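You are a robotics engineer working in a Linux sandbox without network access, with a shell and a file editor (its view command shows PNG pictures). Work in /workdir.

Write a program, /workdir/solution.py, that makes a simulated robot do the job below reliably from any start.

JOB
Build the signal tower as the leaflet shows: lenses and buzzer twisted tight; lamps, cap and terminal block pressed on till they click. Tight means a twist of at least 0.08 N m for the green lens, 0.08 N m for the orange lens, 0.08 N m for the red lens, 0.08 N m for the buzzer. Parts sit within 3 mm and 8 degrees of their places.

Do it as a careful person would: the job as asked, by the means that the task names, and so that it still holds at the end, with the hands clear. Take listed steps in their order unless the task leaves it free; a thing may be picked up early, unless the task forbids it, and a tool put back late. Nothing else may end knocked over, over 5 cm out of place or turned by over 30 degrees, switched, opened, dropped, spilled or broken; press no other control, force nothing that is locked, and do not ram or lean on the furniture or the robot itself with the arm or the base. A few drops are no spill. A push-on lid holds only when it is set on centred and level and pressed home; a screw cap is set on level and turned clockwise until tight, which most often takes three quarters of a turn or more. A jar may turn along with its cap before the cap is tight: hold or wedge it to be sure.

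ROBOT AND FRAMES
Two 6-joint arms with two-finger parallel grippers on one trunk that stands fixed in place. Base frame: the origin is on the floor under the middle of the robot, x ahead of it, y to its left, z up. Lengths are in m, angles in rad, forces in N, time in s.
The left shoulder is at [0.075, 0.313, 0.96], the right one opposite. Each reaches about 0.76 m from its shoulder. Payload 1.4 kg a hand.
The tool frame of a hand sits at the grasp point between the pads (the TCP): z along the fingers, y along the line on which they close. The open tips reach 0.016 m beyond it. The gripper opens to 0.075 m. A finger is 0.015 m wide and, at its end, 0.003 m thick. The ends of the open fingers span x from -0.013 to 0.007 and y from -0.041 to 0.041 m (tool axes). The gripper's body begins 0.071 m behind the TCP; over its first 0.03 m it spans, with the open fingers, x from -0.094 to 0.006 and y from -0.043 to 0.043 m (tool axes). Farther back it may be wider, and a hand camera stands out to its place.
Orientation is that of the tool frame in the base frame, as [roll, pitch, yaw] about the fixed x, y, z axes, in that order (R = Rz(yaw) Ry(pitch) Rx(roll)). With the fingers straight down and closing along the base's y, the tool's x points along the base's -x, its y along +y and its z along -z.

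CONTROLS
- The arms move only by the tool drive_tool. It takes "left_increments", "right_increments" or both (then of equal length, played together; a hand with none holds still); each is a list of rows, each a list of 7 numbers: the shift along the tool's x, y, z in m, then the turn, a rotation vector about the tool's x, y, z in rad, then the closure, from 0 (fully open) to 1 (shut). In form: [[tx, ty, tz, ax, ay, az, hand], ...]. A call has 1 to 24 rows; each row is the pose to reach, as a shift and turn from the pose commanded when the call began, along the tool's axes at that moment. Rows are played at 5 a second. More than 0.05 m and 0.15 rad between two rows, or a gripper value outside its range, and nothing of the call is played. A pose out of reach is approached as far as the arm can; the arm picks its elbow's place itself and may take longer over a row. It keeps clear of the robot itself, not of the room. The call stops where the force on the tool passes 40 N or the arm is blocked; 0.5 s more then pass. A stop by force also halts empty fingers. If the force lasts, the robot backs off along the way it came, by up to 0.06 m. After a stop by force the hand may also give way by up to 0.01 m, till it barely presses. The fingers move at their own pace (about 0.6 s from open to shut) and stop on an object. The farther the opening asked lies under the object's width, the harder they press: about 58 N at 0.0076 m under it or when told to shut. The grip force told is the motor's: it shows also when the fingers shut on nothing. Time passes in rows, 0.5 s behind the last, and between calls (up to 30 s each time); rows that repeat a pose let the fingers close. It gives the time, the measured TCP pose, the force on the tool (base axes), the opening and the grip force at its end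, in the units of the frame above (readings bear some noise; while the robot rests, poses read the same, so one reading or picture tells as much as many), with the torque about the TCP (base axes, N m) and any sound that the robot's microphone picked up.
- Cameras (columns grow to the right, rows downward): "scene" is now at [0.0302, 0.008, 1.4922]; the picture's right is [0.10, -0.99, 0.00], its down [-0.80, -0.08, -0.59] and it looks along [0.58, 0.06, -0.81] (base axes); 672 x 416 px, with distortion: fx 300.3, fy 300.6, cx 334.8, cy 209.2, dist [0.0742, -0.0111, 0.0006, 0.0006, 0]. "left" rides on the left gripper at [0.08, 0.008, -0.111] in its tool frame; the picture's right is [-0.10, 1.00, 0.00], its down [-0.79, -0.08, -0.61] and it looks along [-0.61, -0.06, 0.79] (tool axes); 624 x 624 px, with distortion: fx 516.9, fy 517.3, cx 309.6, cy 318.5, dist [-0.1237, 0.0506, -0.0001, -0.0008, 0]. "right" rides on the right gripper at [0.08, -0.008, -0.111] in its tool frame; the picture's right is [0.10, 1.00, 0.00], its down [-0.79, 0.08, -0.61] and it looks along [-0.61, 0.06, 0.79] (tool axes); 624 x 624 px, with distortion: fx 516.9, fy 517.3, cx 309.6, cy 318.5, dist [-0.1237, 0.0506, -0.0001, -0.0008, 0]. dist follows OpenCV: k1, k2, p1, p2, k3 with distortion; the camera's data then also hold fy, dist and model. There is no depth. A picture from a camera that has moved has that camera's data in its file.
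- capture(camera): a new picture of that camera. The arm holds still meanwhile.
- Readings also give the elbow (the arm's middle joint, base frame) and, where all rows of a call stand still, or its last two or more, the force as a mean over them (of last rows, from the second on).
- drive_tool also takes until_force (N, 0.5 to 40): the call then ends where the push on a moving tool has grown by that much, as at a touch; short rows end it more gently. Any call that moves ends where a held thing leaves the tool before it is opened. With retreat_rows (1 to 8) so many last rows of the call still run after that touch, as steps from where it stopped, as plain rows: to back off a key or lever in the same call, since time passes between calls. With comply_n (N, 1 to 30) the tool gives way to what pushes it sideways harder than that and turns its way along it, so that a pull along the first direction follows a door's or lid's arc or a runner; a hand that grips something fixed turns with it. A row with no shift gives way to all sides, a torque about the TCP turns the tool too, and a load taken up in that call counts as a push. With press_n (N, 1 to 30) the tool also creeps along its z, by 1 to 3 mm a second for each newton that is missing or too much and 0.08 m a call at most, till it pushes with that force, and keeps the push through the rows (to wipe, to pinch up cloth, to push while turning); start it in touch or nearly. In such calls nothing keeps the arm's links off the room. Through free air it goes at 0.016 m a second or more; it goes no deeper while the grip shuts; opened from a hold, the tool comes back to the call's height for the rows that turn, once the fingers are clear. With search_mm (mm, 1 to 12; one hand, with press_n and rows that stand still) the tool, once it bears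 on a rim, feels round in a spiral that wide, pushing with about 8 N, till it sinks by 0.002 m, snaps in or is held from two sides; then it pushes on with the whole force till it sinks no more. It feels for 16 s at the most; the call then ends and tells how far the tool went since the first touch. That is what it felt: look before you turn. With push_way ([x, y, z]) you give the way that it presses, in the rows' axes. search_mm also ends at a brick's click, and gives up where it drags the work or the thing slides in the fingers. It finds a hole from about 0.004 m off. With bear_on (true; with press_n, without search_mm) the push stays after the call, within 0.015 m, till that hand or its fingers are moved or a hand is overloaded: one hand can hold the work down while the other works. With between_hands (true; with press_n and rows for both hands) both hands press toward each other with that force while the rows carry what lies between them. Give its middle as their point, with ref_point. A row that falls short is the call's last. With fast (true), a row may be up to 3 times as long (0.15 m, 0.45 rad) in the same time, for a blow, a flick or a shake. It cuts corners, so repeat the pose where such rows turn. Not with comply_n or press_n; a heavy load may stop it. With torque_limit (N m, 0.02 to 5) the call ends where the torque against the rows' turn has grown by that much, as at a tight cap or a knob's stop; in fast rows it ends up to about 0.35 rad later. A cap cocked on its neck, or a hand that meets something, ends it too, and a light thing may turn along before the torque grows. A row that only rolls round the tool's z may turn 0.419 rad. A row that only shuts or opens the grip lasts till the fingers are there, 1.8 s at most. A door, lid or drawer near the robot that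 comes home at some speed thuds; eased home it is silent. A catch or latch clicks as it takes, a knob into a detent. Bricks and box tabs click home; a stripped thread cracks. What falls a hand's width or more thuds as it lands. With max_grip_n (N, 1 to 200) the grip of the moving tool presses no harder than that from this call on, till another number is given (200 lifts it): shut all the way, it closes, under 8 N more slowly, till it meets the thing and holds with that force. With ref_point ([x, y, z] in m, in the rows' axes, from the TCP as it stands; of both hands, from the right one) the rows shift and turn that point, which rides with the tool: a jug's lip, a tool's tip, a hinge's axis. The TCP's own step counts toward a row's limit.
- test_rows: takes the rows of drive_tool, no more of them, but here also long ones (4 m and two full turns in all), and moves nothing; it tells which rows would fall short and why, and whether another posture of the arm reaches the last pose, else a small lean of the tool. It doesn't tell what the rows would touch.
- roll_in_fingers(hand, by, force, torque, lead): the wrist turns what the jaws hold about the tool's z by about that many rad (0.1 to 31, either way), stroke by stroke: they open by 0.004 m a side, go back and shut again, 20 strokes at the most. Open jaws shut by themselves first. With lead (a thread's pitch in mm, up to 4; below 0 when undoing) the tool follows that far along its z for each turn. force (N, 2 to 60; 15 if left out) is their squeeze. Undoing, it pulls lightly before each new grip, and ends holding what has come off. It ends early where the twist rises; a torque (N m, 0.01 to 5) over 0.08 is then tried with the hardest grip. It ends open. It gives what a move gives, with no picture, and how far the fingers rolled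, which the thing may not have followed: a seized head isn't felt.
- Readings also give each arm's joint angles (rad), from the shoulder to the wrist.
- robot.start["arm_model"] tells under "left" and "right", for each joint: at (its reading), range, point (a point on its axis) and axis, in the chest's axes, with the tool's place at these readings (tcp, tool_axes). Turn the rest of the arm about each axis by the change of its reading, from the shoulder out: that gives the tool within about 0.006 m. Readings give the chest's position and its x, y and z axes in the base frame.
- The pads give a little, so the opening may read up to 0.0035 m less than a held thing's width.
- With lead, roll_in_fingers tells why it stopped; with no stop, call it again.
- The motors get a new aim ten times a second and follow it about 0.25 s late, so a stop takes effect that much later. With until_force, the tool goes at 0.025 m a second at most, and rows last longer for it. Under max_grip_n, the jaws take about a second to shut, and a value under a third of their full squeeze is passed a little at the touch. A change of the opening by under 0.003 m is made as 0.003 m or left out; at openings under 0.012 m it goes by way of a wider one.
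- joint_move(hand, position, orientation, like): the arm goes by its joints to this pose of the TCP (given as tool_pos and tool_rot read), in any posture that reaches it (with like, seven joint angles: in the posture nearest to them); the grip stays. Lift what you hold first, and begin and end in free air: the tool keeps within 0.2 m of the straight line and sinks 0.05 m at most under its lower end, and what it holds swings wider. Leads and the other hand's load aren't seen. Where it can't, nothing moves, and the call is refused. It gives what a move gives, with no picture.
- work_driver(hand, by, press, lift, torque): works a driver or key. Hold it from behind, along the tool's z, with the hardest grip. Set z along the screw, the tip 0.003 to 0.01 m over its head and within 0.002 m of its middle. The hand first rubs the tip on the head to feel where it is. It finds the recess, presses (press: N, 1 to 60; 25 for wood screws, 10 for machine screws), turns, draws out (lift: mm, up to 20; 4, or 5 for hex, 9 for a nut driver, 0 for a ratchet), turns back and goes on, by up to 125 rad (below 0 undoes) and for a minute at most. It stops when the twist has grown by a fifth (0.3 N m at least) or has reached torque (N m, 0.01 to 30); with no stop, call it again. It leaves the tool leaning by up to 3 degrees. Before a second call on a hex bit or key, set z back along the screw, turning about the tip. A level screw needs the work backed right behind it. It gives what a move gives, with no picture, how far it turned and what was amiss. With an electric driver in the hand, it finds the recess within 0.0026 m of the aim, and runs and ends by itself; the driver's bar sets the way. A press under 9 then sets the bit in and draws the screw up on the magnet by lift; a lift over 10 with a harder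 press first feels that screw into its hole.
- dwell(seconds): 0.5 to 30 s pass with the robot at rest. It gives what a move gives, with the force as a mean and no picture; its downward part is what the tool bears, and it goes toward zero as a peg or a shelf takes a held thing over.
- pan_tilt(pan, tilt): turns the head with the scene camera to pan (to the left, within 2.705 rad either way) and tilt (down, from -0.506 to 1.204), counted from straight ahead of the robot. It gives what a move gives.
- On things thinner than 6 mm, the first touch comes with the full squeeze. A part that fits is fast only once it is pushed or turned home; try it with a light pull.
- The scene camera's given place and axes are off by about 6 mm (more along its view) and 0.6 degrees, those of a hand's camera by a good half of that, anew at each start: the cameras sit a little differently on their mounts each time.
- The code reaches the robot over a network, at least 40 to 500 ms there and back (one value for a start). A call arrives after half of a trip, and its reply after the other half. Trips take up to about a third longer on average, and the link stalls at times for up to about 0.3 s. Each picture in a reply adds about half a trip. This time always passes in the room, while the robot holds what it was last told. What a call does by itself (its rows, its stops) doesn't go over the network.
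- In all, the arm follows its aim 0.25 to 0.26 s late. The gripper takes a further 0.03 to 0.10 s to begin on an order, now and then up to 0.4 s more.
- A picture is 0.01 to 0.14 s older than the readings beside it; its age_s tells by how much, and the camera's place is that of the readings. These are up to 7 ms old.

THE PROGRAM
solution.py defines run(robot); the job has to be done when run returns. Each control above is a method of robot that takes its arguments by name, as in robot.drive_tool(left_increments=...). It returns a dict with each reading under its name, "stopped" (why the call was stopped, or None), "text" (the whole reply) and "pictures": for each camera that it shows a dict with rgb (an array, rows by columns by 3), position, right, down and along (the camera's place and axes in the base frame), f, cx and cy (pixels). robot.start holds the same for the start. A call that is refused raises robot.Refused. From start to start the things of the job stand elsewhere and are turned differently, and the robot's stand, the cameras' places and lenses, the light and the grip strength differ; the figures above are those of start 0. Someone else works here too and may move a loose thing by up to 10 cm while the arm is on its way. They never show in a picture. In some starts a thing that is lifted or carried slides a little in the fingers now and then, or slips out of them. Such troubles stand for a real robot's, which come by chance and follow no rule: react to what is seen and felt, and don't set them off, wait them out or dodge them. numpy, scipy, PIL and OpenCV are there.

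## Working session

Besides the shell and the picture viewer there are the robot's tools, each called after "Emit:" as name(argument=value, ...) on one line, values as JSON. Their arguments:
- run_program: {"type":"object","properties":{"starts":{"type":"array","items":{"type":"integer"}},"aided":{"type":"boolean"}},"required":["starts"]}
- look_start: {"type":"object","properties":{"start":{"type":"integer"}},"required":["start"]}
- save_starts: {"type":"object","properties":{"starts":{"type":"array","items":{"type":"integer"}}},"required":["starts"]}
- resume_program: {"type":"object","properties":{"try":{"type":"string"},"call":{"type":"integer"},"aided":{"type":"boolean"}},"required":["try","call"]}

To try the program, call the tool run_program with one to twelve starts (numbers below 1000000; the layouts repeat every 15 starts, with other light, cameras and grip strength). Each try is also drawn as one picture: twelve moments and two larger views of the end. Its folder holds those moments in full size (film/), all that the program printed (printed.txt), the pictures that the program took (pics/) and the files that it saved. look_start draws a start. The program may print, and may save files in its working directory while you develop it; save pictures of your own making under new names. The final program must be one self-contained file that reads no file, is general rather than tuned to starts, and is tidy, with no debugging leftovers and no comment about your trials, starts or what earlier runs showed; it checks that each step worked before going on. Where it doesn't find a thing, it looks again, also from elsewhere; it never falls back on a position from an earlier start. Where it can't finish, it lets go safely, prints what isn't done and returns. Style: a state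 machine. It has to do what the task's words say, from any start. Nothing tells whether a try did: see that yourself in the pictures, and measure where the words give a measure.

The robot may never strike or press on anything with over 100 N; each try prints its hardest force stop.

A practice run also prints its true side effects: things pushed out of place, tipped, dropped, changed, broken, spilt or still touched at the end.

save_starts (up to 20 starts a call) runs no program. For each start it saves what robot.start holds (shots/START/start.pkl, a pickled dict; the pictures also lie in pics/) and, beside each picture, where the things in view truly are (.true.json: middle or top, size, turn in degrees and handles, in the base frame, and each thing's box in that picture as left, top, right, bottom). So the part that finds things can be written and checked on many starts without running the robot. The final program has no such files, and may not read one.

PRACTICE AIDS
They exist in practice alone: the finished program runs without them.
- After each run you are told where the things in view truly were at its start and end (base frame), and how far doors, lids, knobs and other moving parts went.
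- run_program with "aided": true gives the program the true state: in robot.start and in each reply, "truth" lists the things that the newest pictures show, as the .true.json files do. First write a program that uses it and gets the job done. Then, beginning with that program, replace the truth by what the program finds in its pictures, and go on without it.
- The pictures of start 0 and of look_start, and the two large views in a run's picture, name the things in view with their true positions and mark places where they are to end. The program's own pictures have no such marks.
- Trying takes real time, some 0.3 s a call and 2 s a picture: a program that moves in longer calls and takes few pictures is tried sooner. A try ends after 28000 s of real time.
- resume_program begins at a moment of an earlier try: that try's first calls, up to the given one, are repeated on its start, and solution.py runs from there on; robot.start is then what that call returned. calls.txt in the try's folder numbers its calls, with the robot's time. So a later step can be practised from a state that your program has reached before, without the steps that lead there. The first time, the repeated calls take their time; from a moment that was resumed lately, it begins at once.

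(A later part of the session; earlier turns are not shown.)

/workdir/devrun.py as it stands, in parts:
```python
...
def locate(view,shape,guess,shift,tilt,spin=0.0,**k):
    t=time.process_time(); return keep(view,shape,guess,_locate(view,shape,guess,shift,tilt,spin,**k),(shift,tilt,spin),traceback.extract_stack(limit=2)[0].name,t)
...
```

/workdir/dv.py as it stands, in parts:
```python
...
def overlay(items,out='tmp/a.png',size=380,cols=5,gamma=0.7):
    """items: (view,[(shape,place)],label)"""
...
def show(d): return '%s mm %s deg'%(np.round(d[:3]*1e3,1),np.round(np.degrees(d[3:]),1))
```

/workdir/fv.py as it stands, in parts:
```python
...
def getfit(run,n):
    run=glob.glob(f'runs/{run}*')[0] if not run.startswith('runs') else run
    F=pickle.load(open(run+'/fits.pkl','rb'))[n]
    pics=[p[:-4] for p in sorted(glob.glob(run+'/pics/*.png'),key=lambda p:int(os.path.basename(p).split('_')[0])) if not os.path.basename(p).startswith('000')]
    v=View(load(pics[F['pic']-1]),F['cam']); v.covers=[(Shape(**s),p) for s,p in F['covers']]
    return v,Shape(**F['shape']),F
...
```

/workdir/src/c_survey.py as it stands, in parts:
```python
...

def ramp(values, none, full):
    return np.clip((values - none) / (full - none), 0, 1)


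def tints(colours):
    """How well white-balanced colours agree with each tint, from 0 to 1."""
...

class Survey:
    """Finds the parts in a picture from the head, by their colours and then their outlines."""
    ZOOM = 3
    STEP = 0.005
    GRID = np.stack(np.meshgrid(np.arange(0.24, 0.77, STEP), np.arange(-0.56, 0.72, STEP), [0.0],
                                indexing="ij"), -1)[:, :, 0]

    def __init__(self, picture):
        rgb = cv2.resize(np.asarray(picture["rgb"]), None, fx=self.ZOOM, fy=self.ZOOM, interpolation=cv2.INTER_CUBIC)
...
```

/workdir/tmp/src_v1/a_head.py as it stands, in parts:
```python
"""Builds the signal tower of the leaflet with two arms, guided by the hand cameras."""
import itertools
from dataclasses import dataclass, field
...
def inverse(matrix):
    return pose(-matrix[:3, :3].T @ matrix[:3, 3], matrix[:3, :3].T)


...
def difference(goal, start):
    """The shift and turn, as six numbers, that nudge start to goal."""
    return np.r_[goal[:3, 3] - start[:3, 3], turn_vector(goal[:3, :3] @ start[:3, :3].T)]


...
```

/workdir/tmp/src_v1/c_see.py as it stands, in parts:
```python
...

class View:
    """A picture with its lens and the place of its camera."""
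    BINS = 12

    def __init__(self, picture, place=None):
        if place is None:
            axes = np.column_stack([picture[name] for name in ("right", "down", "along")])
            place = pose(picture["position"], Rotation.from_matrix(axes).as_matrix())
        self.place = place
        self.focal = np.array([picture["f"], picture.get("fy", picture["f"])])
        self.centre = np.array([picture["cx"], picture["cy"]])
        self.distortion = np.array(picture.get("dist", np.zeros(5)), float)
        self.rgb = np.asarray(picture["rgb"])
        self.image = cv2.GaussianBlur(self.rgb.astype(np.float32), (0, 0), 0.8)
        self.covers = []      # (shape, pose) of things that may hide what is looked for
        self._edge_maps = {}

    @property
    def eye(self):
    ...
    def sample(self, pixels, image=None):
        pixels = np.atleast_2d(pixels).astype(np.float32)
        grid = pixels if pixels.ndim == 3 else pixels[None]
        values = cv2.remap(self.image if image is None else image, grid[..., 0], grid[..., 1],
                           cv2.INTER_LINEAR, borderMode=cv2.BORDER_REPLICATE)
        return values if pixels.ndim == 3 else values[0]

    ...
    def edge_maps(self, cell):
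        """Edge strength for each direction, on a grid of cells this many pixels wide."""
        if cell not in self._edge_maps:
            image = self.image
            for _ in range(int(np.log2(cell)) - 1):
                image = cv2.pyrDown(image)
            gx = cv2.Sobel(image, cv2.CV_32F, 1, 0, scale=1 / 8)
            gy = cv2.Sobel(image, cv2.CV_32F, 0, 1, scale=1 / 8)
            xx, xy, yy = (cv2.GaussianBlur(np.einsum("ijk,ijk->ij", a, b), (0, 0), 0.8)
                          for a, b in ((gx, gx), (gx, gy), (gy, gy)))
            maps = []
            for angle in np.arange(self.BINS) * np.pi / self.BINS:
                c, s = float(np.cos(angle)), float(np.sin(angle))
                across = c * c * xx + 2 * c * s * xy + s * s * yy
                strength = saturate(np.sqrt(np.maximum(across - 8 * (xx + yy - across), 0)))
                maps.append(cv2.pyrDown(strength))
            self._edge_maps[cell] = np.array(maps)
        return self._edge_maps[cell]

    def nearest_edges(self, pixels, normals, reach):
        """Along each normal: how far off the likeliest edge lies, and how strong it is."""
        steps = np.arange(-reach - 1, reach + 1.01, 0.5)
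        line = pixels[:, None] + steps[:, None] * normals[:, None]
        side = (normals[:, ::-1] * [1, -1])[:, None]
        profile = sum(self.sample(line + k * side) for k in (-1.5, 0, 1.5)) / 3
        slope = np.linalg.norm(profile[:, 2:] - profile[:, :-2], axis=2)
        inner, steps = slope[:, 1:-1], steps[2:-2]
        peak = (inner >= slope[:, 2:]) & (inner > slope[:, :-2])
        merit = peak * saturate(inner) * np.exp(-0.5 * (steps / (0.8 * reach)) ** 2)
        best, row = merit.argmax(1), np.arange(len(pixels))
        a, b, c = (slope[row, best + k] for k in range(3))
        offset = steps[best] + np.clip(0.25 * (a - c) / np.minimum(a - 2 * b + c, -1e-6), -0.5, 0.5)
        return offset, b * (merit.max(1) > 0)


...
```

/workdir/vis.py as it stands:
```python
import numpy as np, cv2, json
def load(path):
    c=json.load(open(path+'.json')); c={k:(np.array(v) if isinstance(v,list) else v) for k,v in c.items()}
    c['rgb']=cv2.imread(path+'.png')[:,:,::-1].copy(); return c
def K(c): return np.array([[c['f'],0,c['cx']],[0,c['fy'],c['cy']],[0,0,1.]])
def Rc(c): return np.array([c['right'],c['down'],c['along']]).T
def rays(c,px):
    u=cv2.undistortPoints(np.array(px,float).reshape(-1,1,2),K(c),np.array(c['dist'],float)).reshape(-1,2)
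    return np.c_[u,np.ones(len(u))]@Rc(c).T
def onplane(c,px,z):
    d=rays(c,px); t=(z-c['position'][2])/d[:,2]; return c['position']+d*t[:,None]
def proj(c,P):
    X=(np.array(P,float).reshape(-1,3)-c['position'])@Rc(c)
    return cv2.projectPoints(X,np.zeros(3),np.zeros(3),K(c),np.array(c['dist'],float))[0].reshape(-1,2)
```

```bash
cd /workdir && cat src/g_build.py; cat fv.py lg.sh t15.py
```

```text
# ---------------------------------------------------------------- the job

class Builder:
    """The state machine: each state is a method that returns the next one."""
    STROKE = 0.4        # how far the hand swings to either side in a twist
    TIGHT = 0.15        # the twist, in N m, that counts as tight beyond the joints' friction
    PATIENCE = 8        # setbacks allowed in one step

    def __init__(self, robot):
        self.robot = robot
        self.arms = [Arm(robot, "left"), Arm(robot, "right")]
        self.untaught = list(self.arms)
        self.steps = leaflet()
        self.done = 0                           # how many steps are finished
        self.setbacks = 0                       # in the present step
        self.foot = upright(UP * FOOT.top)      # pose of the top of its post
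        self.waiting = {}                       # kind -> likely poses, best first
        self.part = None                        # pose of the present part where it waits
        self.plan = None
        self.held = None                        # the part's pose in the tool's frame
        self.seated = False                     # whether the part has been set on its seat
        self.fast = False                       # whether it has clicked or is tight

    def run(self):
        state = self.start
        while state:
            try:
                state = state()
            except (Setback, self.robot.Refused) as reason:
                print(f"{self.step.kind.name}: {reason}")
                self.setbacks += 1
                state = (self.recover if self.setbacks < self.PATIENCE else
                         self.give_up if self.setbacks < self.PATIENCE + 3 else None)
        missing = [step.kind.name for step in self.steps[self.done:]]
        print("Not done: " + ", ".join(missing) if missing else "The tower is built.")

    @property
    def step(self):
        return self.steps[min(self.done, len(self.steps) - 1)]

    @property
    def arm(self):
        return self.plan.arm

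    # -- the tower so far

    def tower(self, count=None):
        """The shape of the tower after so many steps, and the pose of its top."""
        parts = [(FOOT, FOOT.top)] + [(s.kind, s.top) for s in self.steps[1:self.done if count is None else count]]
        top = max(height for _, height in parts)
        shape = sum((kind.shape.shifted(UP * (height - top)) for kind, height in parts), Shape())
        return shape, upright([*self.foot[:2, 3], top], yaw_of(self.foot))

    def home(self):
        """The pose where the present part belongs."""
        seat = self.foot @ pose(HEADER_AT) if self.step.kind is TERMINAL else self.foot
        return upright([*seat[:2, 3], self.step.top], yaw_of(self.foot))

    def see_tower(self, arm, view, shift=0.004, tilt=0.03):
        shape, guess = self.tower()
        fit = locate(view, shape, guess, shift, tilt)
        if fit.support < 0.55:
            raise Setback("the tower isn't where it was")
        if self.step.kind is TERMINAL and self.held is not None:
            turns = [fit.place @ upright((0, 0, 0), angle) for angle in np.arange(-5, 6) * 1.5 * shift]
            fit = max((refine(view, shape + PLATE, place, place, [0.002] * 3 + [0.02] * 3) for place in turns),
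                      key=lambda fit: fit.score)
        place = arm.learn(fit.place, guess[2, 3])
        self.foot = upright([*place[:2, 3], FOOT.top], yaw_of(place))

    def spot_tower(self, survey):
        shape, top = self.tower()
        shown = next((s for s in reversed(self.steps[1:self.done]) if s.kind is not JOINT), None)
        height = top[2, 3]
        spots = ((*FOOT.spots[1][:2], (height - FOOT.top) / MM + 30), shown.kind.spots[0]) if shown else FOOT.spots
        near = survey.distance_to(self.foot[:3, 3]) < (0.15 if self.foot[0, 3] else 9)
        found = survey.spot(Kind("foot", shape, height, spots, FOOT.width), near, on_board=False)
        if not found:
            raise Setback("the foot isn't to be seen")
        self.foot[:2, 3] = found[0][1][:2, 3]
        if self.done == 0:
            away = survey.distance_to(self.foot[:3, 3])
            for _, header in survey.spot(SOCKET, (away > 0.045) & (away < 0.08), on_board=False)[:1]:
                bearing = np.arctan2(*(header - self.foot)[1::-1, 3]) - np.arctan2(*HEADER_AT[1::-1])
                self.foot = upright(self.foot[:3, 3], bearing)

    # -- keeping clear

    def obstacles(self, taken=None):
        """What stands on the bench, as (top's middle, radius); the tower comes first."""
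        posts = [(self.tower()[1][:3, 3], 0.03)]
        for kind, places in self.waiting.items():
            count = sum(step.kind is kind for step in self.steps[self.done:])
            posts += [(place[:3, 3], kind.width / 2) for place in places[:count] if place is not taken]
        return posts

    def safe_height(self):
        return max(self.tower(self.done + self.seated)[1][2, 3], 0.803) + (0.045 if self.held is None else 0.06)

    def go_over(self, arm, goal):
        """Takes the hand to the goal over all that stands."""
        for other in self.arms:
            if other is not arm:
                self.withdraw(other)
        arm.travel(*(nudged(place, UP * max(self.safe_height() - place[2, 3], 0)) for place in (arm.tool, goal)), goal)

    def withdraw(self, arm):
        if not arm.parked:
            arm.travel(nudged(arm.tool, UP * max(self.safe_height() - arm.tool[2, 3], 0.005)))
            arm.park()

    # -- planning a step

    def make_plan(self, known_yaw):
        step, home, posts = self.step, self.home(), self.obstacles(self.part)

        def works(arm, top, heading, pitch, rise, posts):
            grasp = grasp_pose(top, step.tips, heading, pitch)
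            return (hand_is_clear(grasp, posts) and arm.can_reach(backed(grasp, 0, -0.008))
                    and arm.can_reach(backed(grasp, rise, -0.008)))

        plans = []
        for arm in self.arms:
            from_part, from_home = arm.chain.bearing(self.part[:3, 3]), arm.chain.bearing(home[:3, 3])
            takes, puts = ([base + swing for swing in (0, 0.25, -0.25, 0.5, -0.5)] for base in (from_part, from_home))
            groups = [(takes, puts)]
            if known_yaw and step.kind is TERMINAL:
                groups = [(headings(self.part, [side], from_part), headings(home, [side], from_home))
                          for side in (np.pi / 2, 0)]
            elif known_yaw:
                groups = [(headings(self.part, (np.pi / 2, 0, 0.3, -0.3, 0.6, -0.6), from_part), puts)]
            for takes, puts in groups:
                for pitch in np.arange(0.35, 0.9, 0.05):
                    put = next((h for h in puts if works(arm, home[:3, 3], h, pitch, step.clears + 0.01,
                                                         posts[step.kind.round:])), None)
                    take = None if put is None else next(
                        (h for h in takes if works(arm, self.part[:3, 3], h, pitch, step.tips + 0.01, posts)), None)
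                    if take is not None:
                        cost = pitch + 0.2 * (abs(take - from_part) + abs(put - from_home) + abs(from_part))
                        plans.append((cost, Plan(arm, pitch, take, put)))
                        break
        if not plans:
            raise Setback("no arm reaches both it and its place")
        return min(plans, key=lambda item: item[0])[1]

    def part_grasp(self):
        return grasp_pose(self.part[:3, 3], self.step.tips, self.plan.take, self.plan.pitch)

    def tool_for(self, height):
        """The tool's pose that holds the part upright at this height over its home."""
        home = self.home()
        goal = nudged(home, UP * height) @ inverse(self.held)
        swing = wrap(self.plan.put - heading_of(goal))
        return swung(goal, home[:3, 3], swing if self.step.kind.round else np.pi * round(swing / np.pi))

    def height(self):
        """How far the held part is above its home."""
        return (self.arm.tool @ self.held)[2, 3] - self.step.top

    # -- seeing the part

    def see_part(self, view, shift, tilt, spin=0.0):
        kind, arm = self.step.kind, self.arm
        fit = locate(view, kind.shape, self.part, shift, tilt, spin)
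        if fit.support < 0.55:
            raise Setback("it isn't where it was")
        place = arm.learn(fit.place, kind.top, 0.01 if kind.width > 0.05 else 0.03)
        self.part[:] = upright(place[:3, 3], yaw_of(place))
        view.covers.append((kind.shape, fit.place))
        return fit.place

    def see_held(self, view, shift=0.003, tilt=0.04):
        kind, tool = self.step.kind, self.arm.tool
        shape = kind.shape + TONGUE if kind is TERMINAL else kind.shape
        fit = locate(view, shape, tool @ self.held, shift, tilt, 0.0 if kind.round else tilt)
        if fit.support < 0.5:
            fit = locate(view, shape, tool @ self.held, 0.015, 0.25, 0.0 if kind.round else 0.1)
        if fit.support < 0.45:
            raise Setback("it doesn't show in the fingers")
        self.held = inverse(tool) @ fit.place
        view.covers.append((shape, fit.place))

    # -- states

    def start(self):
        for arm in self.arms:
            arm.park()
            arm.set_opening(arm.WIDEST)
        return self.survey

    def survey(self):
        """Finds the tower and the parts that wait, from the head."""
        self.robot.pan_tilt(pan=0.1, tilt=1.0)
        survey = Survey(self.robot.capture(camera="scene")["pictures"]["scene"])
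        self.spot_tower(survey)
        if self.held is not None:
            return self.bring
        survey.rule_out(*self.tower())
        free = survey.distance_to(self.foot[:3, 3]) > 0.085
        self.waiting = {}
        for kind in (*LENSES.values(), *LAMPS.values(), TERMINAL, LID, SOUNDER, JOINT):
            count = sum(step.kind is kind for step in self.steps[self.done:])
            if count:
                self.waiting[kind] = [place for _, place in survey.spot(kind, free)]
                for place in self.waiting[kind][:count]:
                    survey.rule_out(kind.shape, place)
                    free &= survey.distance_to(place[:3, 3]) > 0.03
        return self.calibrate if self.untaught else self.choose

    def calibrate(self):
        """Each arm looks at the foot from several sides, and so learns its own errors."""
        arm = self.untaught[0]
        arm.expect(self.foot[:3, 3], 0.008 if arm is self.arms[0] else 0.003)
        bearing = arm.chain.bearing(self.foot[:3, 3])
        mounted = False
        for swing, rise, shift, tilt in ((0, 0.055, 0.04, 0.17), (0.45, 0.025, 0.015, 0.07),
                                         (-0.45, 0.025, 0.015, 0.07), (0, 0.02, 0.008, 0.04)):
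            arm.travel(backed(grasp_pose(self.foot[:3, 3], 0, bearing + swing, 0.5), rise, 0.8 * rise))
            mounted = mounted or arm.find_fingers()
            self.see_tower(arm, arm.look(), shift, tilt)
        self.withdraw(self.untaught.pop(0))
        return self.calibrate if self.untaught else self.choose

    def choose(self):
        """Chooses the part, the arm and the way of holding it for the present step."""
        kind = self.step.kind
        count = sum(step.kind is kind for step in self.steps[self.done:])
        places = sorted(self.waiting[kind][:count], key=lambda place: np.linalg.norm((place - self.foot)[:2, 3]))
        if not places:
            raise Setback("it isn't to be seen")
        self.part = places[0]
        self.plan = self.make_plan(known_yaw=False)
        return self.approach

    def approach(self):
        """Finds the part with the hand's camera."""
        step, arm = self.step, self.arm
        arm.expect(self.part[:3, 3], 0.01)
        self.go_over(arm, backed(self.part_grasp(), step.tips + 0.03, 0.035))
        view = arm.look()
        place = self.see_part(view, 0.025, 0.06, 0.0 if step.kind.round else np.pi / 2)
        if step.kind is JOINT:
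            rails = locate(view, RAILS, place, 0.004, 0.02, np.pi / 2)
            self.part[:] = upright(self.part[:3, 3], yaw_of(rails.place))
        if step.kind in (JOINT, TERMINAL):
            self.plan = self.make_plan(known_yaw=True)
            self.arm.expect(self.part[:3, 3], 0.003)
            self.go_over(self.arm, backed(self.part_grasp(), step.tips + 0.02, 0.02))
            self.see_part(self.arm.look(), 0.015, 0.05, 0.0 if step.kind.round else 0.1)
        return self.take

    def take(self):
        """Grips the part and lifts it."""
        step, arm = self.step, self.arm
        arm.set_opening(step.kind.width + 0.03)
        arm.travel(backed(self.part_grasp(), step.tips + 0.006))
        self.see_part(arm.look(), 0.005, 0.03, 0.0 if step.kind.round else 0.05)
        arm.settle(self.part_grasp(), 1.0 * MM, 1.0 * MM)
        arm.grip(30 if step.way == "press" else 15)
        self.held = inverse(arm.tool) @ self.part
        if not self.holds():
            raise Setback("the fingers didn't shut on it")
        arm.move(backed(arm.tool, 0.025), pace=0.5)
        return self.bring

    def holds(self):
        """Whether the fingers stand as far apart as the part is wide."""
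        widths = (0.034, 0.014) if self.step.kind is TERMINAL else (self.step.kind.width,)
        return self.held is not None and any(abs(self.arm.opening + 0.001 - width) < 0.003 for width in widths)

    def bring(self):
        """Carries the part over its place."""
        step, arm = self.step, self.arm
        self.go_over(arm, self.tool_for(step.clears + 0.015))
        arm.expect(self.foot[:3, 3], 0.004)
        view = arm.look()
        self.see_held(view, 0.006, 0.1)
        self.see_tower(arm, view, 0.02, 0.05)
        arm.settle(self.tool_for(step.clears + 0.006), 1.5 * MM, 3 * MM)
        return self.line_up

    def line_up(self):
        """Holds the part just over its seat, till the picture shows them in line."""
        step, arm = self.step, self.arm
        for _ in range(5):
            arm.settle(self.tool_for(step.meets + 0.003))
            view = arm.look()
            self.see_held(view)
            self.see_tower(arm, view)
            miss = difference(self.tool_for(step.meets) @ self.held, arm.tool @ self.held)
            if np.hypot(*miss[:2]) < 0.8 * MM and np.linalg.norm(miss[3:]) < 0.025:
                break
        return self.seat

    def seat(self):
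        """Lowers the part into its seat and feels whether it goes in."""
        step, arm = self.step, self.arm
        self.seated = True
        arm.move(self.tool_for(step.meets - 0.004), pace=0.3, least=5)
        arm.move(self.tool_for(self.height() - 0.002), force=-3 * UP, least=4)
        if step.way == "press":
            return self.press
        if self.height() > step.meets - 0.002:
            return self.back_off
        return self.twist if step.way == "twist" else self.release

    def press(self):
        for force in (18, 25, 32):
            if self.arm.push(self.tool_for(0.002), force):
                self.fast = True
                return self.release
        return self.back_off

    def back_off(self):
        """Pulls lightly on a part that didn't seem to go in."""
        step, arm = self.step, self.arm
        arm.move(self.tool_for(step.meets + 0.006), pace=0.5, least=5)
        if step.way == "press" and self.height() < 0.003:
            self.fast = True
            return self.release
        self.seated = False
        self.setbacks += 1
        return self.line_up if self.setbacks < self.PATIENCE else self.give_up

    def twist(self):
        """Turns the part clockwise, stroke by stroke, with a grip so light that it slides once it is tight."""
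        arm, centre, middle = self.arm, self.home()[:3, 3], self.tool_for(0.001)
        stroke = next((angle for angle in self.STROKE * np.array([1, 0.75, 0.5]) if all(
            arm.can_reach(swung(middle, centre, end), 0.04) for end in (angle, -angle))), 0.3 * self.STROKE)
        arc = [swung(middle, centre, angle) for angle in np.linspace(stroke, -stroke, 7)]
        firm = 0
        for turned_by in np.arange(0, 4 * np.pi, 2 * stroke):
            if turned_by:
                arm.set_opening(0.072)
                arm.move(*arc[::-1])
            arm.grip(8 + max(turned_by - 6, 0))
            arm.move(*arc[0 if turned_by else 3:], force=-UP * (3 if turned_by < 2 and not firm else 0), pace=0.7)
            firm = firm + 1 if arm.twist > self.TIGHT else 0
            arm.relax()
            if firm == 2:
                self.fast = True
                return self.release
        raise Setback("it doesn't get tight")

    def release(self):
        arm = self.arm
        arm.relax()
        arm.set_opening(arm.opening + 0.02)
        self.held = None
        arm.move(backed(arm.tool, self.step.tips + 0.004), backed(arm.tool, self.step.tips + 0.015, 0.015), pace=0.5)
        return self.check

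    def check(self):
        """Looks whether the part sits where it belongs."""
        step, view = self.step, self.arm.look()
        if step.kind is JOINT:
            shape, top = self.tower(self.done + 1)
            place = locate(view, shape, top, 0.006, 0.04).place @ inverse(top)
            view.covers.append((self.tower()[0], place @ top))
            fit = refine(view, RING, place @ self.home(), place @ self.home(), [0.001] * 3 + [0.02] * 3)
        else:
            if step.kind is TERMINAL:
                view.covers.append((POST, self.foot))
            fit = locate(view, step.kind.shape, self.home(), 0.008, 0.05, 0.0 if step.kind.round else 0.05)
        miss = difference(fit.place, self.home())
        if fit.support < 0.5 or abs(miss[2]) > 0.003 or np.hypot(*miss[3:5]) > 0.1:
            raise Setback("it doesn't sit where it belongs")
        if step.way != "lay" and not self.fast:
            raise Setback("it isn't fast")
        self.waiting[step.kind] = [place for place in self.waiting[step.kind] if place is not self.part]
        self.done, self.setbacks, self.seated, self.fast = self.done + 1, 0, False, False
        return self.choose if self.done < len(self.steps) else self.finish

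    def finish(self):
        for arm in self.arms:
            self.withdraw(arm)

    def recover(self):
        """Sorts out where the part is after a setback, and looks anew."""
        if self.held is not None and self.seated:
            return self.release
        if self.held is not None and not self.holds():
            self.held = None
            self.arm.set_opening(Arm.WIDEST)
        if self.seated:
            return self.give_up
        self.finish()
        return self.survey

    def give_up(self):
        if self.held is not None:
            self.arm.set_opening(Arm.WIDEST)
            self.held = None
        return self.finish


def run(robot):
    Builder(robot).run()
"""fv.py run fit... : overlays; also helpers"""
from dv import *
def getfit(run,n):
    run=glob.glob(f'runs/{run}*')[0] if not run.startswith('runs') else run
    F=pickle.load(open(run+'/fits.pkl','rb'))[n]
    pics=[p[:-4] for p in sorted(glob.glob(run+'/pics/*.png'),key=lambda p:int(os.path.basename(p).split('_')[0])) if not os.path.basename(p).startswith('000')]
    v=View(load(pics[F['pic']-1]),F['cam']); v.covers=[(Shape(**s),p) for s,p in F['covers']]
    return v,Shape(**F['shape']),F
if __name__=='__main__':
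    items=[]
    for n in sys.argv[2:]:
        v,s,F=getfit(sys.argv[1],int(n)); items.append((v,[(s,F['place'])],'%s %s %.2f'%(n,F['who'],F['support'])))
    overlay(items,size=int(os.environ.get('S',380)),cols=int(os.environ.get('C',4)))
#!/bin/bash
# lg.sh run [extra exclude]
grep -v "\['stops so far: [0-9]*'\]" runs/$1*/dev.txt | grep -v "^  settle\|^  plan${2:+\\|$2}" | cut -c1-170
from dv import *
class R: pass
K={'terminal block':TERMINAL,'joint ring':JOINT,'buzzer':SOUNDER,'tower cap':LID,**{k.name:k for k in[*LAMPS.values(),*LENSES.values()]}}
def truth(st):
    T={}
    for f in glob.glob(f'shots/{st}/pics/*.true.json'):
        t=json.load(open(f)); t=t if isinstance(t,list) else t.get('things',t)
        for x in t: T[(x['name'],*x['centre'][:2])]=x
    return list(T.values())
def builder(st):
    r=R(); r.start=pickle.load(open(f'shots/{st}/start.pkl','rb')); b=Builder(r)
    for x in truth(st):
        p=upright([*x['centre'][:2],x['foot_top_z'][1]],np.radians(x['yaw']))
        if x['name']=='tower foot': b.foot=p
        elif x['name'] in K: b.waiting.setdefault(K[x['name']],[]).append(p)
    return b
if __name__=='__main__':
  for st in range(15):
    b=builder(st); out=[]
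    for i,s in enumerate(b.steps):
        b.done=i
        if not b.waiting.get(s.kind): out.append('  ?  '); continue
        try:
            b.choose()
            if not s.kind.round: b.plan=b.make_plan(True)
            out.append('%s%.2f'%(b.arm.side[0].upper(),b.plan.pitch))
        except Setback as e: out.append(' XXX ')
        b.waiting[s.kind]=[p for p in b.waiting[s.kind] if p is not b.part]
    print('%2d'%st,*out)
```

View /workdir/start0/pics/000_scene.png

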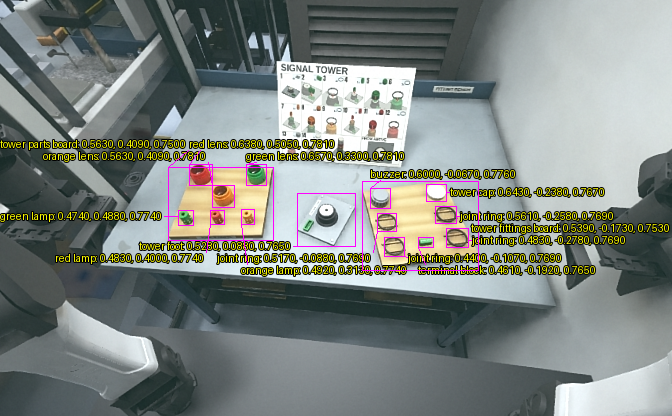

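```bash
cd /workdir && cat dv.py; ls shots/0/pics; python3 - <<'E'
import json,glob,cv2,numpy as np
from PIL import Image
out=[]
for st in range(15):
    t=json.load(open(glob.glob(f'shots/{st}/pics/*scene.true.json')[0])); t=t if isinstance(t,list) else t.get('things',t)
    if st==0: print([x['name'] for x in t]); print(t[0])
    im=cv2.imread(glob.glob(f'shots/{st}/pics/*scene.png')[0])
    out.append(cv2.resize(im[20:220,200:480],None,fx=1.3,fy=1.3,interpolation=cv2.INTER_CUBIC))
cv2.imwrite('tmp/a.png',np.vstack([np.hstack(out[i*5:i*5+5]) for i in range(3)]))
E
```

```text
"""dev helpers around the sources"""
import os
os.environ["OPENBLAS_NUM_THREADS"]="1"
import glob,pickle,json,sys,time
for _f in sorted(glob.glob('/workdir/src/*.py')): exec(compile(open(_f).read(),_f,'exec'))
np.set_printoptions(precision=2,suppress=True,linewidth=170)
from vis import load
def overlay(items,out='tmp/a.png',size=380,cols=5,gamma=0.7):
    """items: (view,[(shape,place)],label)"""
    ims=[]
    for v,things,label in items:
        px=[v.outline(s,p,1.5*MM)[1] for s,p in things]; allp=np.vstack(px+[v.project(things[0][1][:3,3])[None]])
        im=(255*(v.rgb[:,:,::-1]/255.)**gamma).astype('u1'); c=(allp.min(0)+allp.max(0))/2; h=np.ptp(allp,axis=0).max()/2+15; k=size/2/h
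        if v.rgb.shape[0]==v.rgb.shape[1]: k=-k
        M=np.array([[k,0,size/2-k*c[0]],[0,k,size/2-k*c[1]]]); im=cv2.warpAffine(im,M,(size,size),flags=cv2.INTER_CUBIC)
        for p,col in zip(px,[(255,255,0),(255,0,255),(0,255,255)]*3):
            for q in p@M[:,:2].T+M[:,2]: cv2.circle(im,(int(q[0]*16),int(q[1]*16)),13,col,-1,cv2.LINE_AA,4)
        cv2.putText(im,label,(3,14),0,0.45,(0,0,0),3); cv2.putText(im,label,(3,14),0,0.45,(255,255,255),1); ims.append(im)
    while len(ims)%cols and len(ims)>cols: ims.append(ims[0]*0)
    cv2.imwrite(out,np.vstack([np.hstack(ims[i:i+cols]) for i in range(0,len(ims),cols)]))
def show(d): return '%s mm %s deg'%(np.round(d[:3]*1e3,1),np.round(np.degrees(d[3:]),1))
000_left.json
000_left.png
000_left.true.json
000_right.json
000_right.png
000_right.true.json
000_scene.json
000_scene.png
000_scene.true.json
['tower foot', 'joint ring', 'joint ring', 'joint ring', 'joint ring', 'green lamp', 'green lens', 'orange lamp', 'orange lens', 'red lamp', 'red lens', 'buzzer', 'tower cap', 'terminal block', 'tower fittings board', 'tower parts board']
{'name': 'tower foot', 'centre': [0.528, 0.088, 0.765], 'size': [0.15, 0.12, 0.051], 'yaw': 159.0, 'tilt': 0, 'foot_top_z': [0.74, 0.791], 'box': [297, 193, 355, 246]}
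```

View /workdir/tmp/a.png

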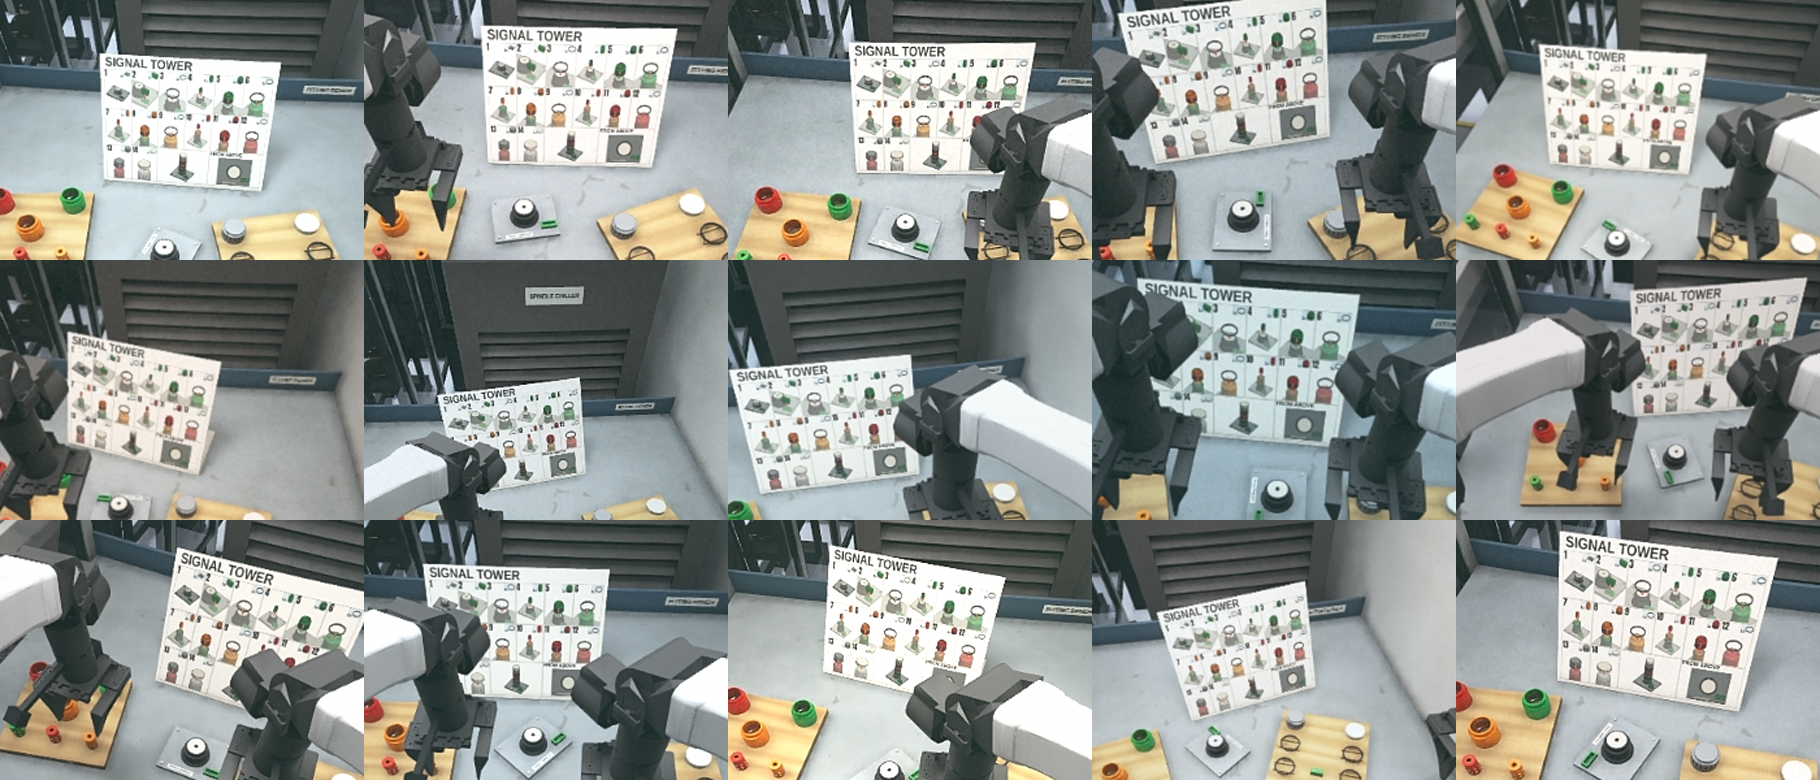

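```bash
cd /workdir && cp -r src tmp/src_v2 && python3 - <<'E'
import re
def sub(f,a,b,n=1):
    s=open(f).read(); assert s.count(a)>=1,(f,a); open(f,'w').write(s.replace(a,b) if n==0 else s.replace(a,b,n))
# move tints into c_see
s=open('src/c_survey.py').read()
i,j=s.index('def ramp('),s.index('class Survey')
block=s[i:j]; open('src/c_survey.py','w').write(s[:i]+s[j:])
sub('src/c_see.py','class View:',block+'class View:')
sub('src/a_head.py','import itertools','import copy\nimport itertools')
sub('src/c_see.py','''        self._edge_maps = {}

''','''        self.mask = None      # where edges count
        self._edge_maps = {}

    def only(self, tint):
        """The same view, in which only the edges of things of this colour count."""
        if tint is None:
            return self
        pixels = self.image[::6, ::6].reshape(-1, 3)
        strength = np.ptp(pixels, axis=1) / (pixels.max(1) + 1)
        white = np.percentile(pixels[strength <= np.percentile(strength, 30)], 75, axis=0)
        view = copy.copy(self)
        view.mask = cv2.dilate(tints(self.image / white)[tint].astype(np.float32), np.ones((7, 7), np.uint8))
        view._edge_maps = {}
        return view

''')
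sub('src/c_see.py','''            maps = []
''','''            mask = 1 if self.mask is None else cv2.resize(self.mask, xx.shape[::-1], interpolation=cv2.INTER_AREA)
            maps = []
''')
sub('src/c_see.py','cv2.pyrDown(strength)','cv2.pyrDown(strength * mask)')
sub('src/c_see.py','''        inner, steps = slope[:, 1:-1]''','''        if self.mask is not None:
            slope *= self.sample(pixels, self.mask)[:, None]
        inner, steps = slope[:, 1:-1]''')
E
cat > t20.py <<'E'
from fv import *
# masks on a few pictures
items=[]
for run in ['014_start0','012_start0']:
    F=pickle.load(open(glob.glob(f'runs/{run}*')[0]+'/fits.pkl','rb'))
    print(run,[(f['n'],f['who'][:8],f['step']) for f in F if f['who']=='see_held'])
E
python3 t20.py; ./lg.sh 014_start0 | sed -n 20,60p
```

```text
014_start0 [(13, 'see_held', 0), (14, 'see_held', 0), (15, 'see_held', 0), (16, 'see_held', 0), (18, 'see_held', 0), (20, 'see_held', 0), (22, 'see_held', 0)]
## take 0 terminal block call 36 foot [529.0 89.6]
  fit 12 see_part [-0.4 -1.8 -1.3|0.4 0.4 0.2] sup 0.92 sc 0.63 n 167 0.2s
    take [-28.6 -330.9 17.3|0.2 0.4 -53.9] F [-0.4, 1.0, -0.5] Tz -0.01 w 0.013 26.9
## bring 0 terminal block call 46 foot [529.0 89.6]
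  fit 13 see_held [1.1 0.8 0.4|-0.6 -2.9 -2.0] sup 0.39 sc 0.36 n 139 0.2s
  fit 14 see_held [-0.8 1.1 0.1|-5.4 1.0 0.0] sup 0.40 sc 0.34 n 152 0.2s
  XX bring 0 terminal block Setback("it doesn't show in the fingers")
## recover 0 terminal block call 50 foot [529.0 89.6]
## survey 0 terminal block call 52 foot [529.0 89.6]
  scene pic 16
## bring 0 terminal block call 54 foot [531.8 89.2]
  fit 15 see_held [2.2 1.3 7.9|-9.0 5.8 -4.0] sup 0.39 sc 0.34 n 180 0.2s
  fit 16 see_held [9.3 10.3 -10.8|3.7 16.2 -1.1] sup 0.60 sc 0.53 n 167 0.2s
  fit 17 see_tower [3.1 0.4 0.1|-0.0 -0.3 -0.0] sup 0.74 sc 0.62 n 308 0.3s
## line_up 0 terminal block call 58 foot [533.9 89.0]
  fit 18 see_held [0.2 -0.8 -2.1|1.9 0.4 -0.2] sup 0.71 sc 0.53 n 164 0.2s
  fit 19 see_tower [1.8 0.0 -1.1|-0.4 0.5 -0.0] sup 0.81 sc 0.64 n 210 0.2s
  fit 20 see_held [0.5 0.4 -3.0|-0.3 1.8 0.2] sup 0.57 sc 0.45 n 182 0.2s
  fit 21 see_tower [-0.7 -0.4 0.2|-0.2 -0.0 0.0] sup 0.71 sc 0.59 n 254 0.2s
  fit 22 see_held [-0.1 0.1 -2.1|0.4 -0.4 0.0] sup 0.66 sc 0.49 n 179 0.2s
  fit 23 see_tower [-0.7 0.6 0.3|-0.1 -0.0 -0.0] sup 0.80 sc 0.66 n 243 0.2s
    line_up [0.4 -0.1 8.2|0.5 0.2 0.0] F [0.5, 2.4, 0.2] Tz -0.05 w 0.013 26.7
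## seat 0 terminal block call 69 foot [532.5 89.8]
    seat [-6.3 1.6 -2.7|0.8 1.8 -0.2] F [-0.5, -1.0, 5.5] Tz 0.04 w 0.013 26.7
## press 0 terminal block call 71 foot [532.5 89.8]
    push 18 False [-1.6 -0.2 2.1|0.1 0.4 0.0] F [-0.8, -0.7, -0.8] Tz 0 w 0.013 27.1
    push 25 False [-1.2 0.4 0.5|0.4 0.7 0.2] F [-0.3, 1.1, -0.1] Tz -0.05 w 0.013 27
  !! 74 drive_tool ['stopped in row 13 (left hand): the arm was blocked; the commanded pose is now the measured'] tool [473.4 132.3 793.6] w 0.013
  XX press 0 terminal block Setback('the left arm stopped: stopped in row 13 (left hand): the arm was blocked; the commanded pose is now the measured one')
## recover 0 terminal block call 74 foot [532.5 89.8]
## release 0 terminal block call 74 foot [532.5 89.8]
## check 0 terminal block call 77 foot [532.5 89.8]
  fit 24 check [-1.4 1.9 1.8|-3.5 1.1 0.8] sup 0.79 sc 0.62 n 85 0.1s
  XX check 0 terminal block Setback("it isn't fast")
## recover 0 terminal block call 78 foot [532.5 89.8]
## give_up 0 terminal block call 78 foot [532.5 89.8]
left off [-0.0, 0.1, -0.3, 0.7, 1.4, 0.8] gain [-0.3, 1.4, 0.3, 0.3, -1.2, 0.4] play 0.00253
right off [0.3, 0.2, -0.4, 0.8, 1.3, 1.7] gain [0.7, 0.7, 0.8, -0.7, -0.7, 0.6] play 0.0022
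END done 0Traceback (most recent call last):
  File "/workdir/t20.py", line 6, in <module>
    print(run,[(f['n'],f['who'][:8],f['step']) for f in F if f['who']=='see_held'])
                                    ~^^^^^^^^
KeyError: 'step'
```

```bash
cd /workdir && cat > t20.py <<'E'
from fv import *
items=[]
for n in (12,13,15,18,22,24):
    v,s,F=getfit('014_start0',n); v0,_,F0=getfit('014_start0',13)
    guess=F['guess']
    if n in(15,18,22): guess=F['cam']@inverse(F0['cam'])@F0['guess']
    w=v.only('green')
    f=locate(w,s,guess,0.012,0.15,0.1)
    print(n,show(difference(f.place,guess)),f.support,f.score,f.count)
    items.append((v,[(s,f.place)],'%d %.2f'%(n,f.support)))
    m=copy.copy(v); m.rgb=(v.rgb*(0.2+0.8*w.mask[...,None])).astype('u1'); items.append((m,[(s,f.place)],''))
overlay(items,size=330,cols=4)
E
python3 t20.py
```

```text
12 [-0.4 -1.8 -1.3] mm [0.5 0.5 0.2] deg 0.8972204266321915 0.616796688492498 167
13 [  1.4  -1.6 -10.4] mm [-1.7  0.7 -0.9] deg 0.8311897106109325 0.5871895983048678 143
15 [  0.9  -1.5 -10.3] mm [-1.1  1.1 -1. ] deg 0.8038585209003215 0.5889883934129886 143
18 [  2.1  -1.2 -11.1] mm [1.9 3.7 0.4] deg 0.6939501779359432 0.44090896809931324 160
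22 [  2.7  -1.6 -10.6] mm [ 0.4  3.  -1.3] deg 0.6810408921933087 0.519207017166131 154
24 [ -2.2   0.8 -15.1] mm [-2.5 -2.7 -0.3] deg 0.5194660734149055 0.42032085331440194 98
```

View /workdir/tmp/a.png

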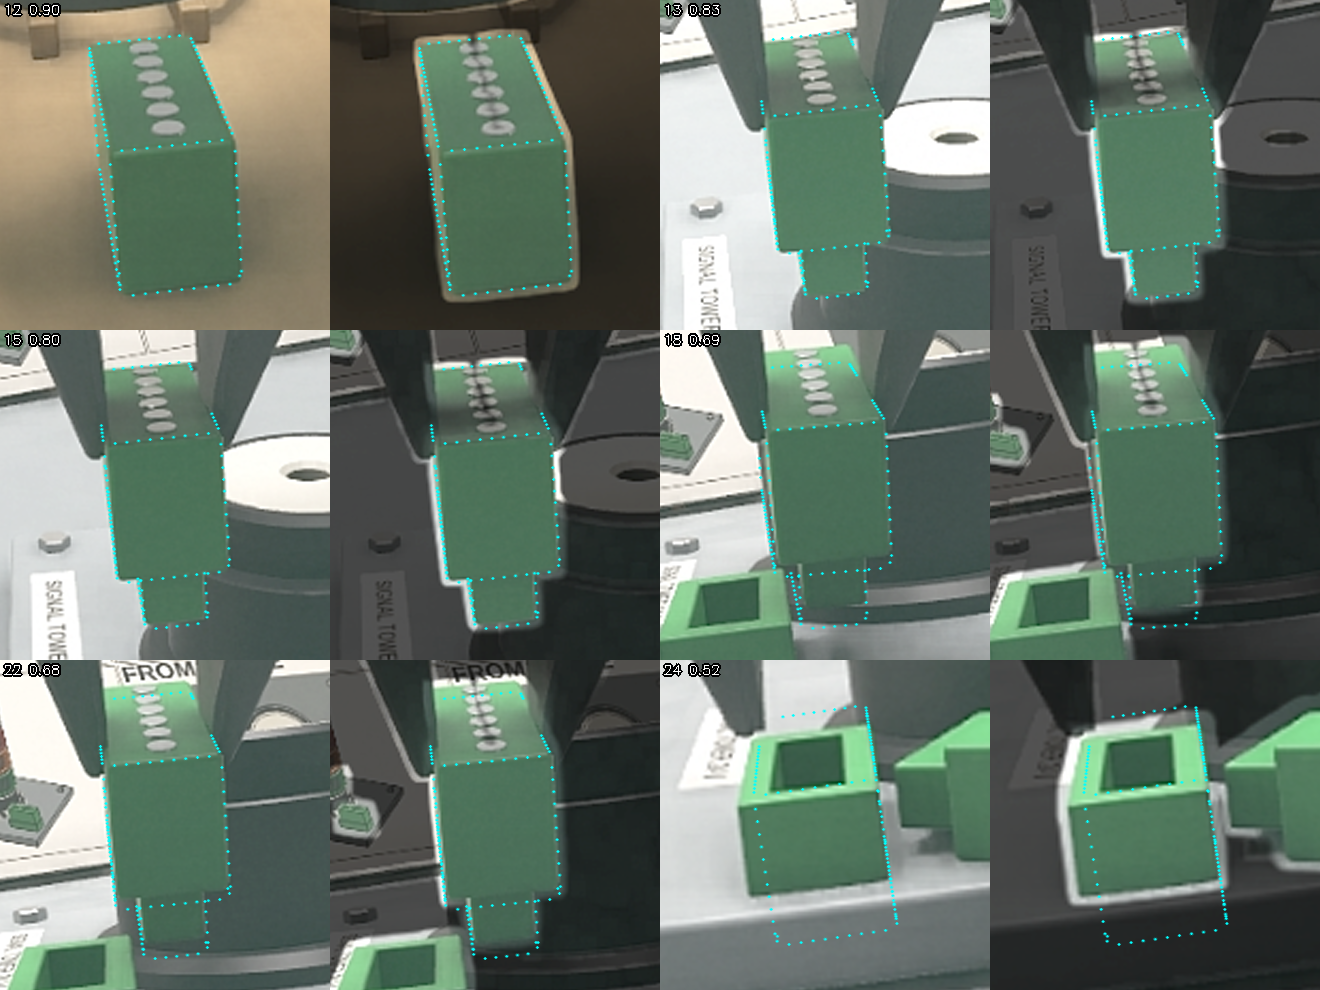

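```bash
cd /workdir && cat > t20.py <<'E'
from fv import *
items=[]
for n in (15,18,22):
    v,s,F=getfit('014_start0',n); v0,_,F0=getfit('014_start0',13)
    guess=F['cam']@inverse(F0['cam'])@F0['guess']
    w=v.only('green')
    for sh,ti in((0.012,0.15),(0.016,0.4)):
        t=time.time();f=locate(w,s,guess,sh,ti,0.05)
        d=difference(f.place,guess); print(n,show(np.r_[d[:3]@guess[:3,:3],d[3:]@guess[:3,:3]]),f.support,f.score,f.count,time.time()-t)
    items.append((v,[(s,f.place)],'%d %.2f'%(n,f.support)))
overlay(items,size=500,cols=3,gamma=1)
E
python3 t20.py
```

```text
15 [  1.4  -1.1 -10.4] mm [-1.4  0.6 -0.9] deg 0.817524115755627 0.5883747129284337 143 0.23366904258728027
15 [  1.4  -1.1 -10.4] mm [-1.5  0.6 -0.9] deg 0.8255627009646302 0.5873614604816052 143 0.18271636962890625
18 [ -0.8  -0.8 -11.3] mm [0.7 4.1 0.1] deg 0.6967971530249111 0.43586438559677737 160 0.26207900047302246
18 [  4.1  -1.5 -11.5] mm [-1.3 -0.6 -1.3] deg 0.8476658476658476 0.5879111313928672 141 0.17795038223266602
22 [ -0.3  -1.1 -12.3] mm [-0.7  7.1 -1.1] deg 0.7274774774774776 0.5177029459782985 153 0.23518085479736328
22 [ -0.4  -0.9 -10.1] mm [-1.2  0.1 -1. ] deg 0.7302075326671791 0.5672936305855922 149 0.17983651161193848
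```

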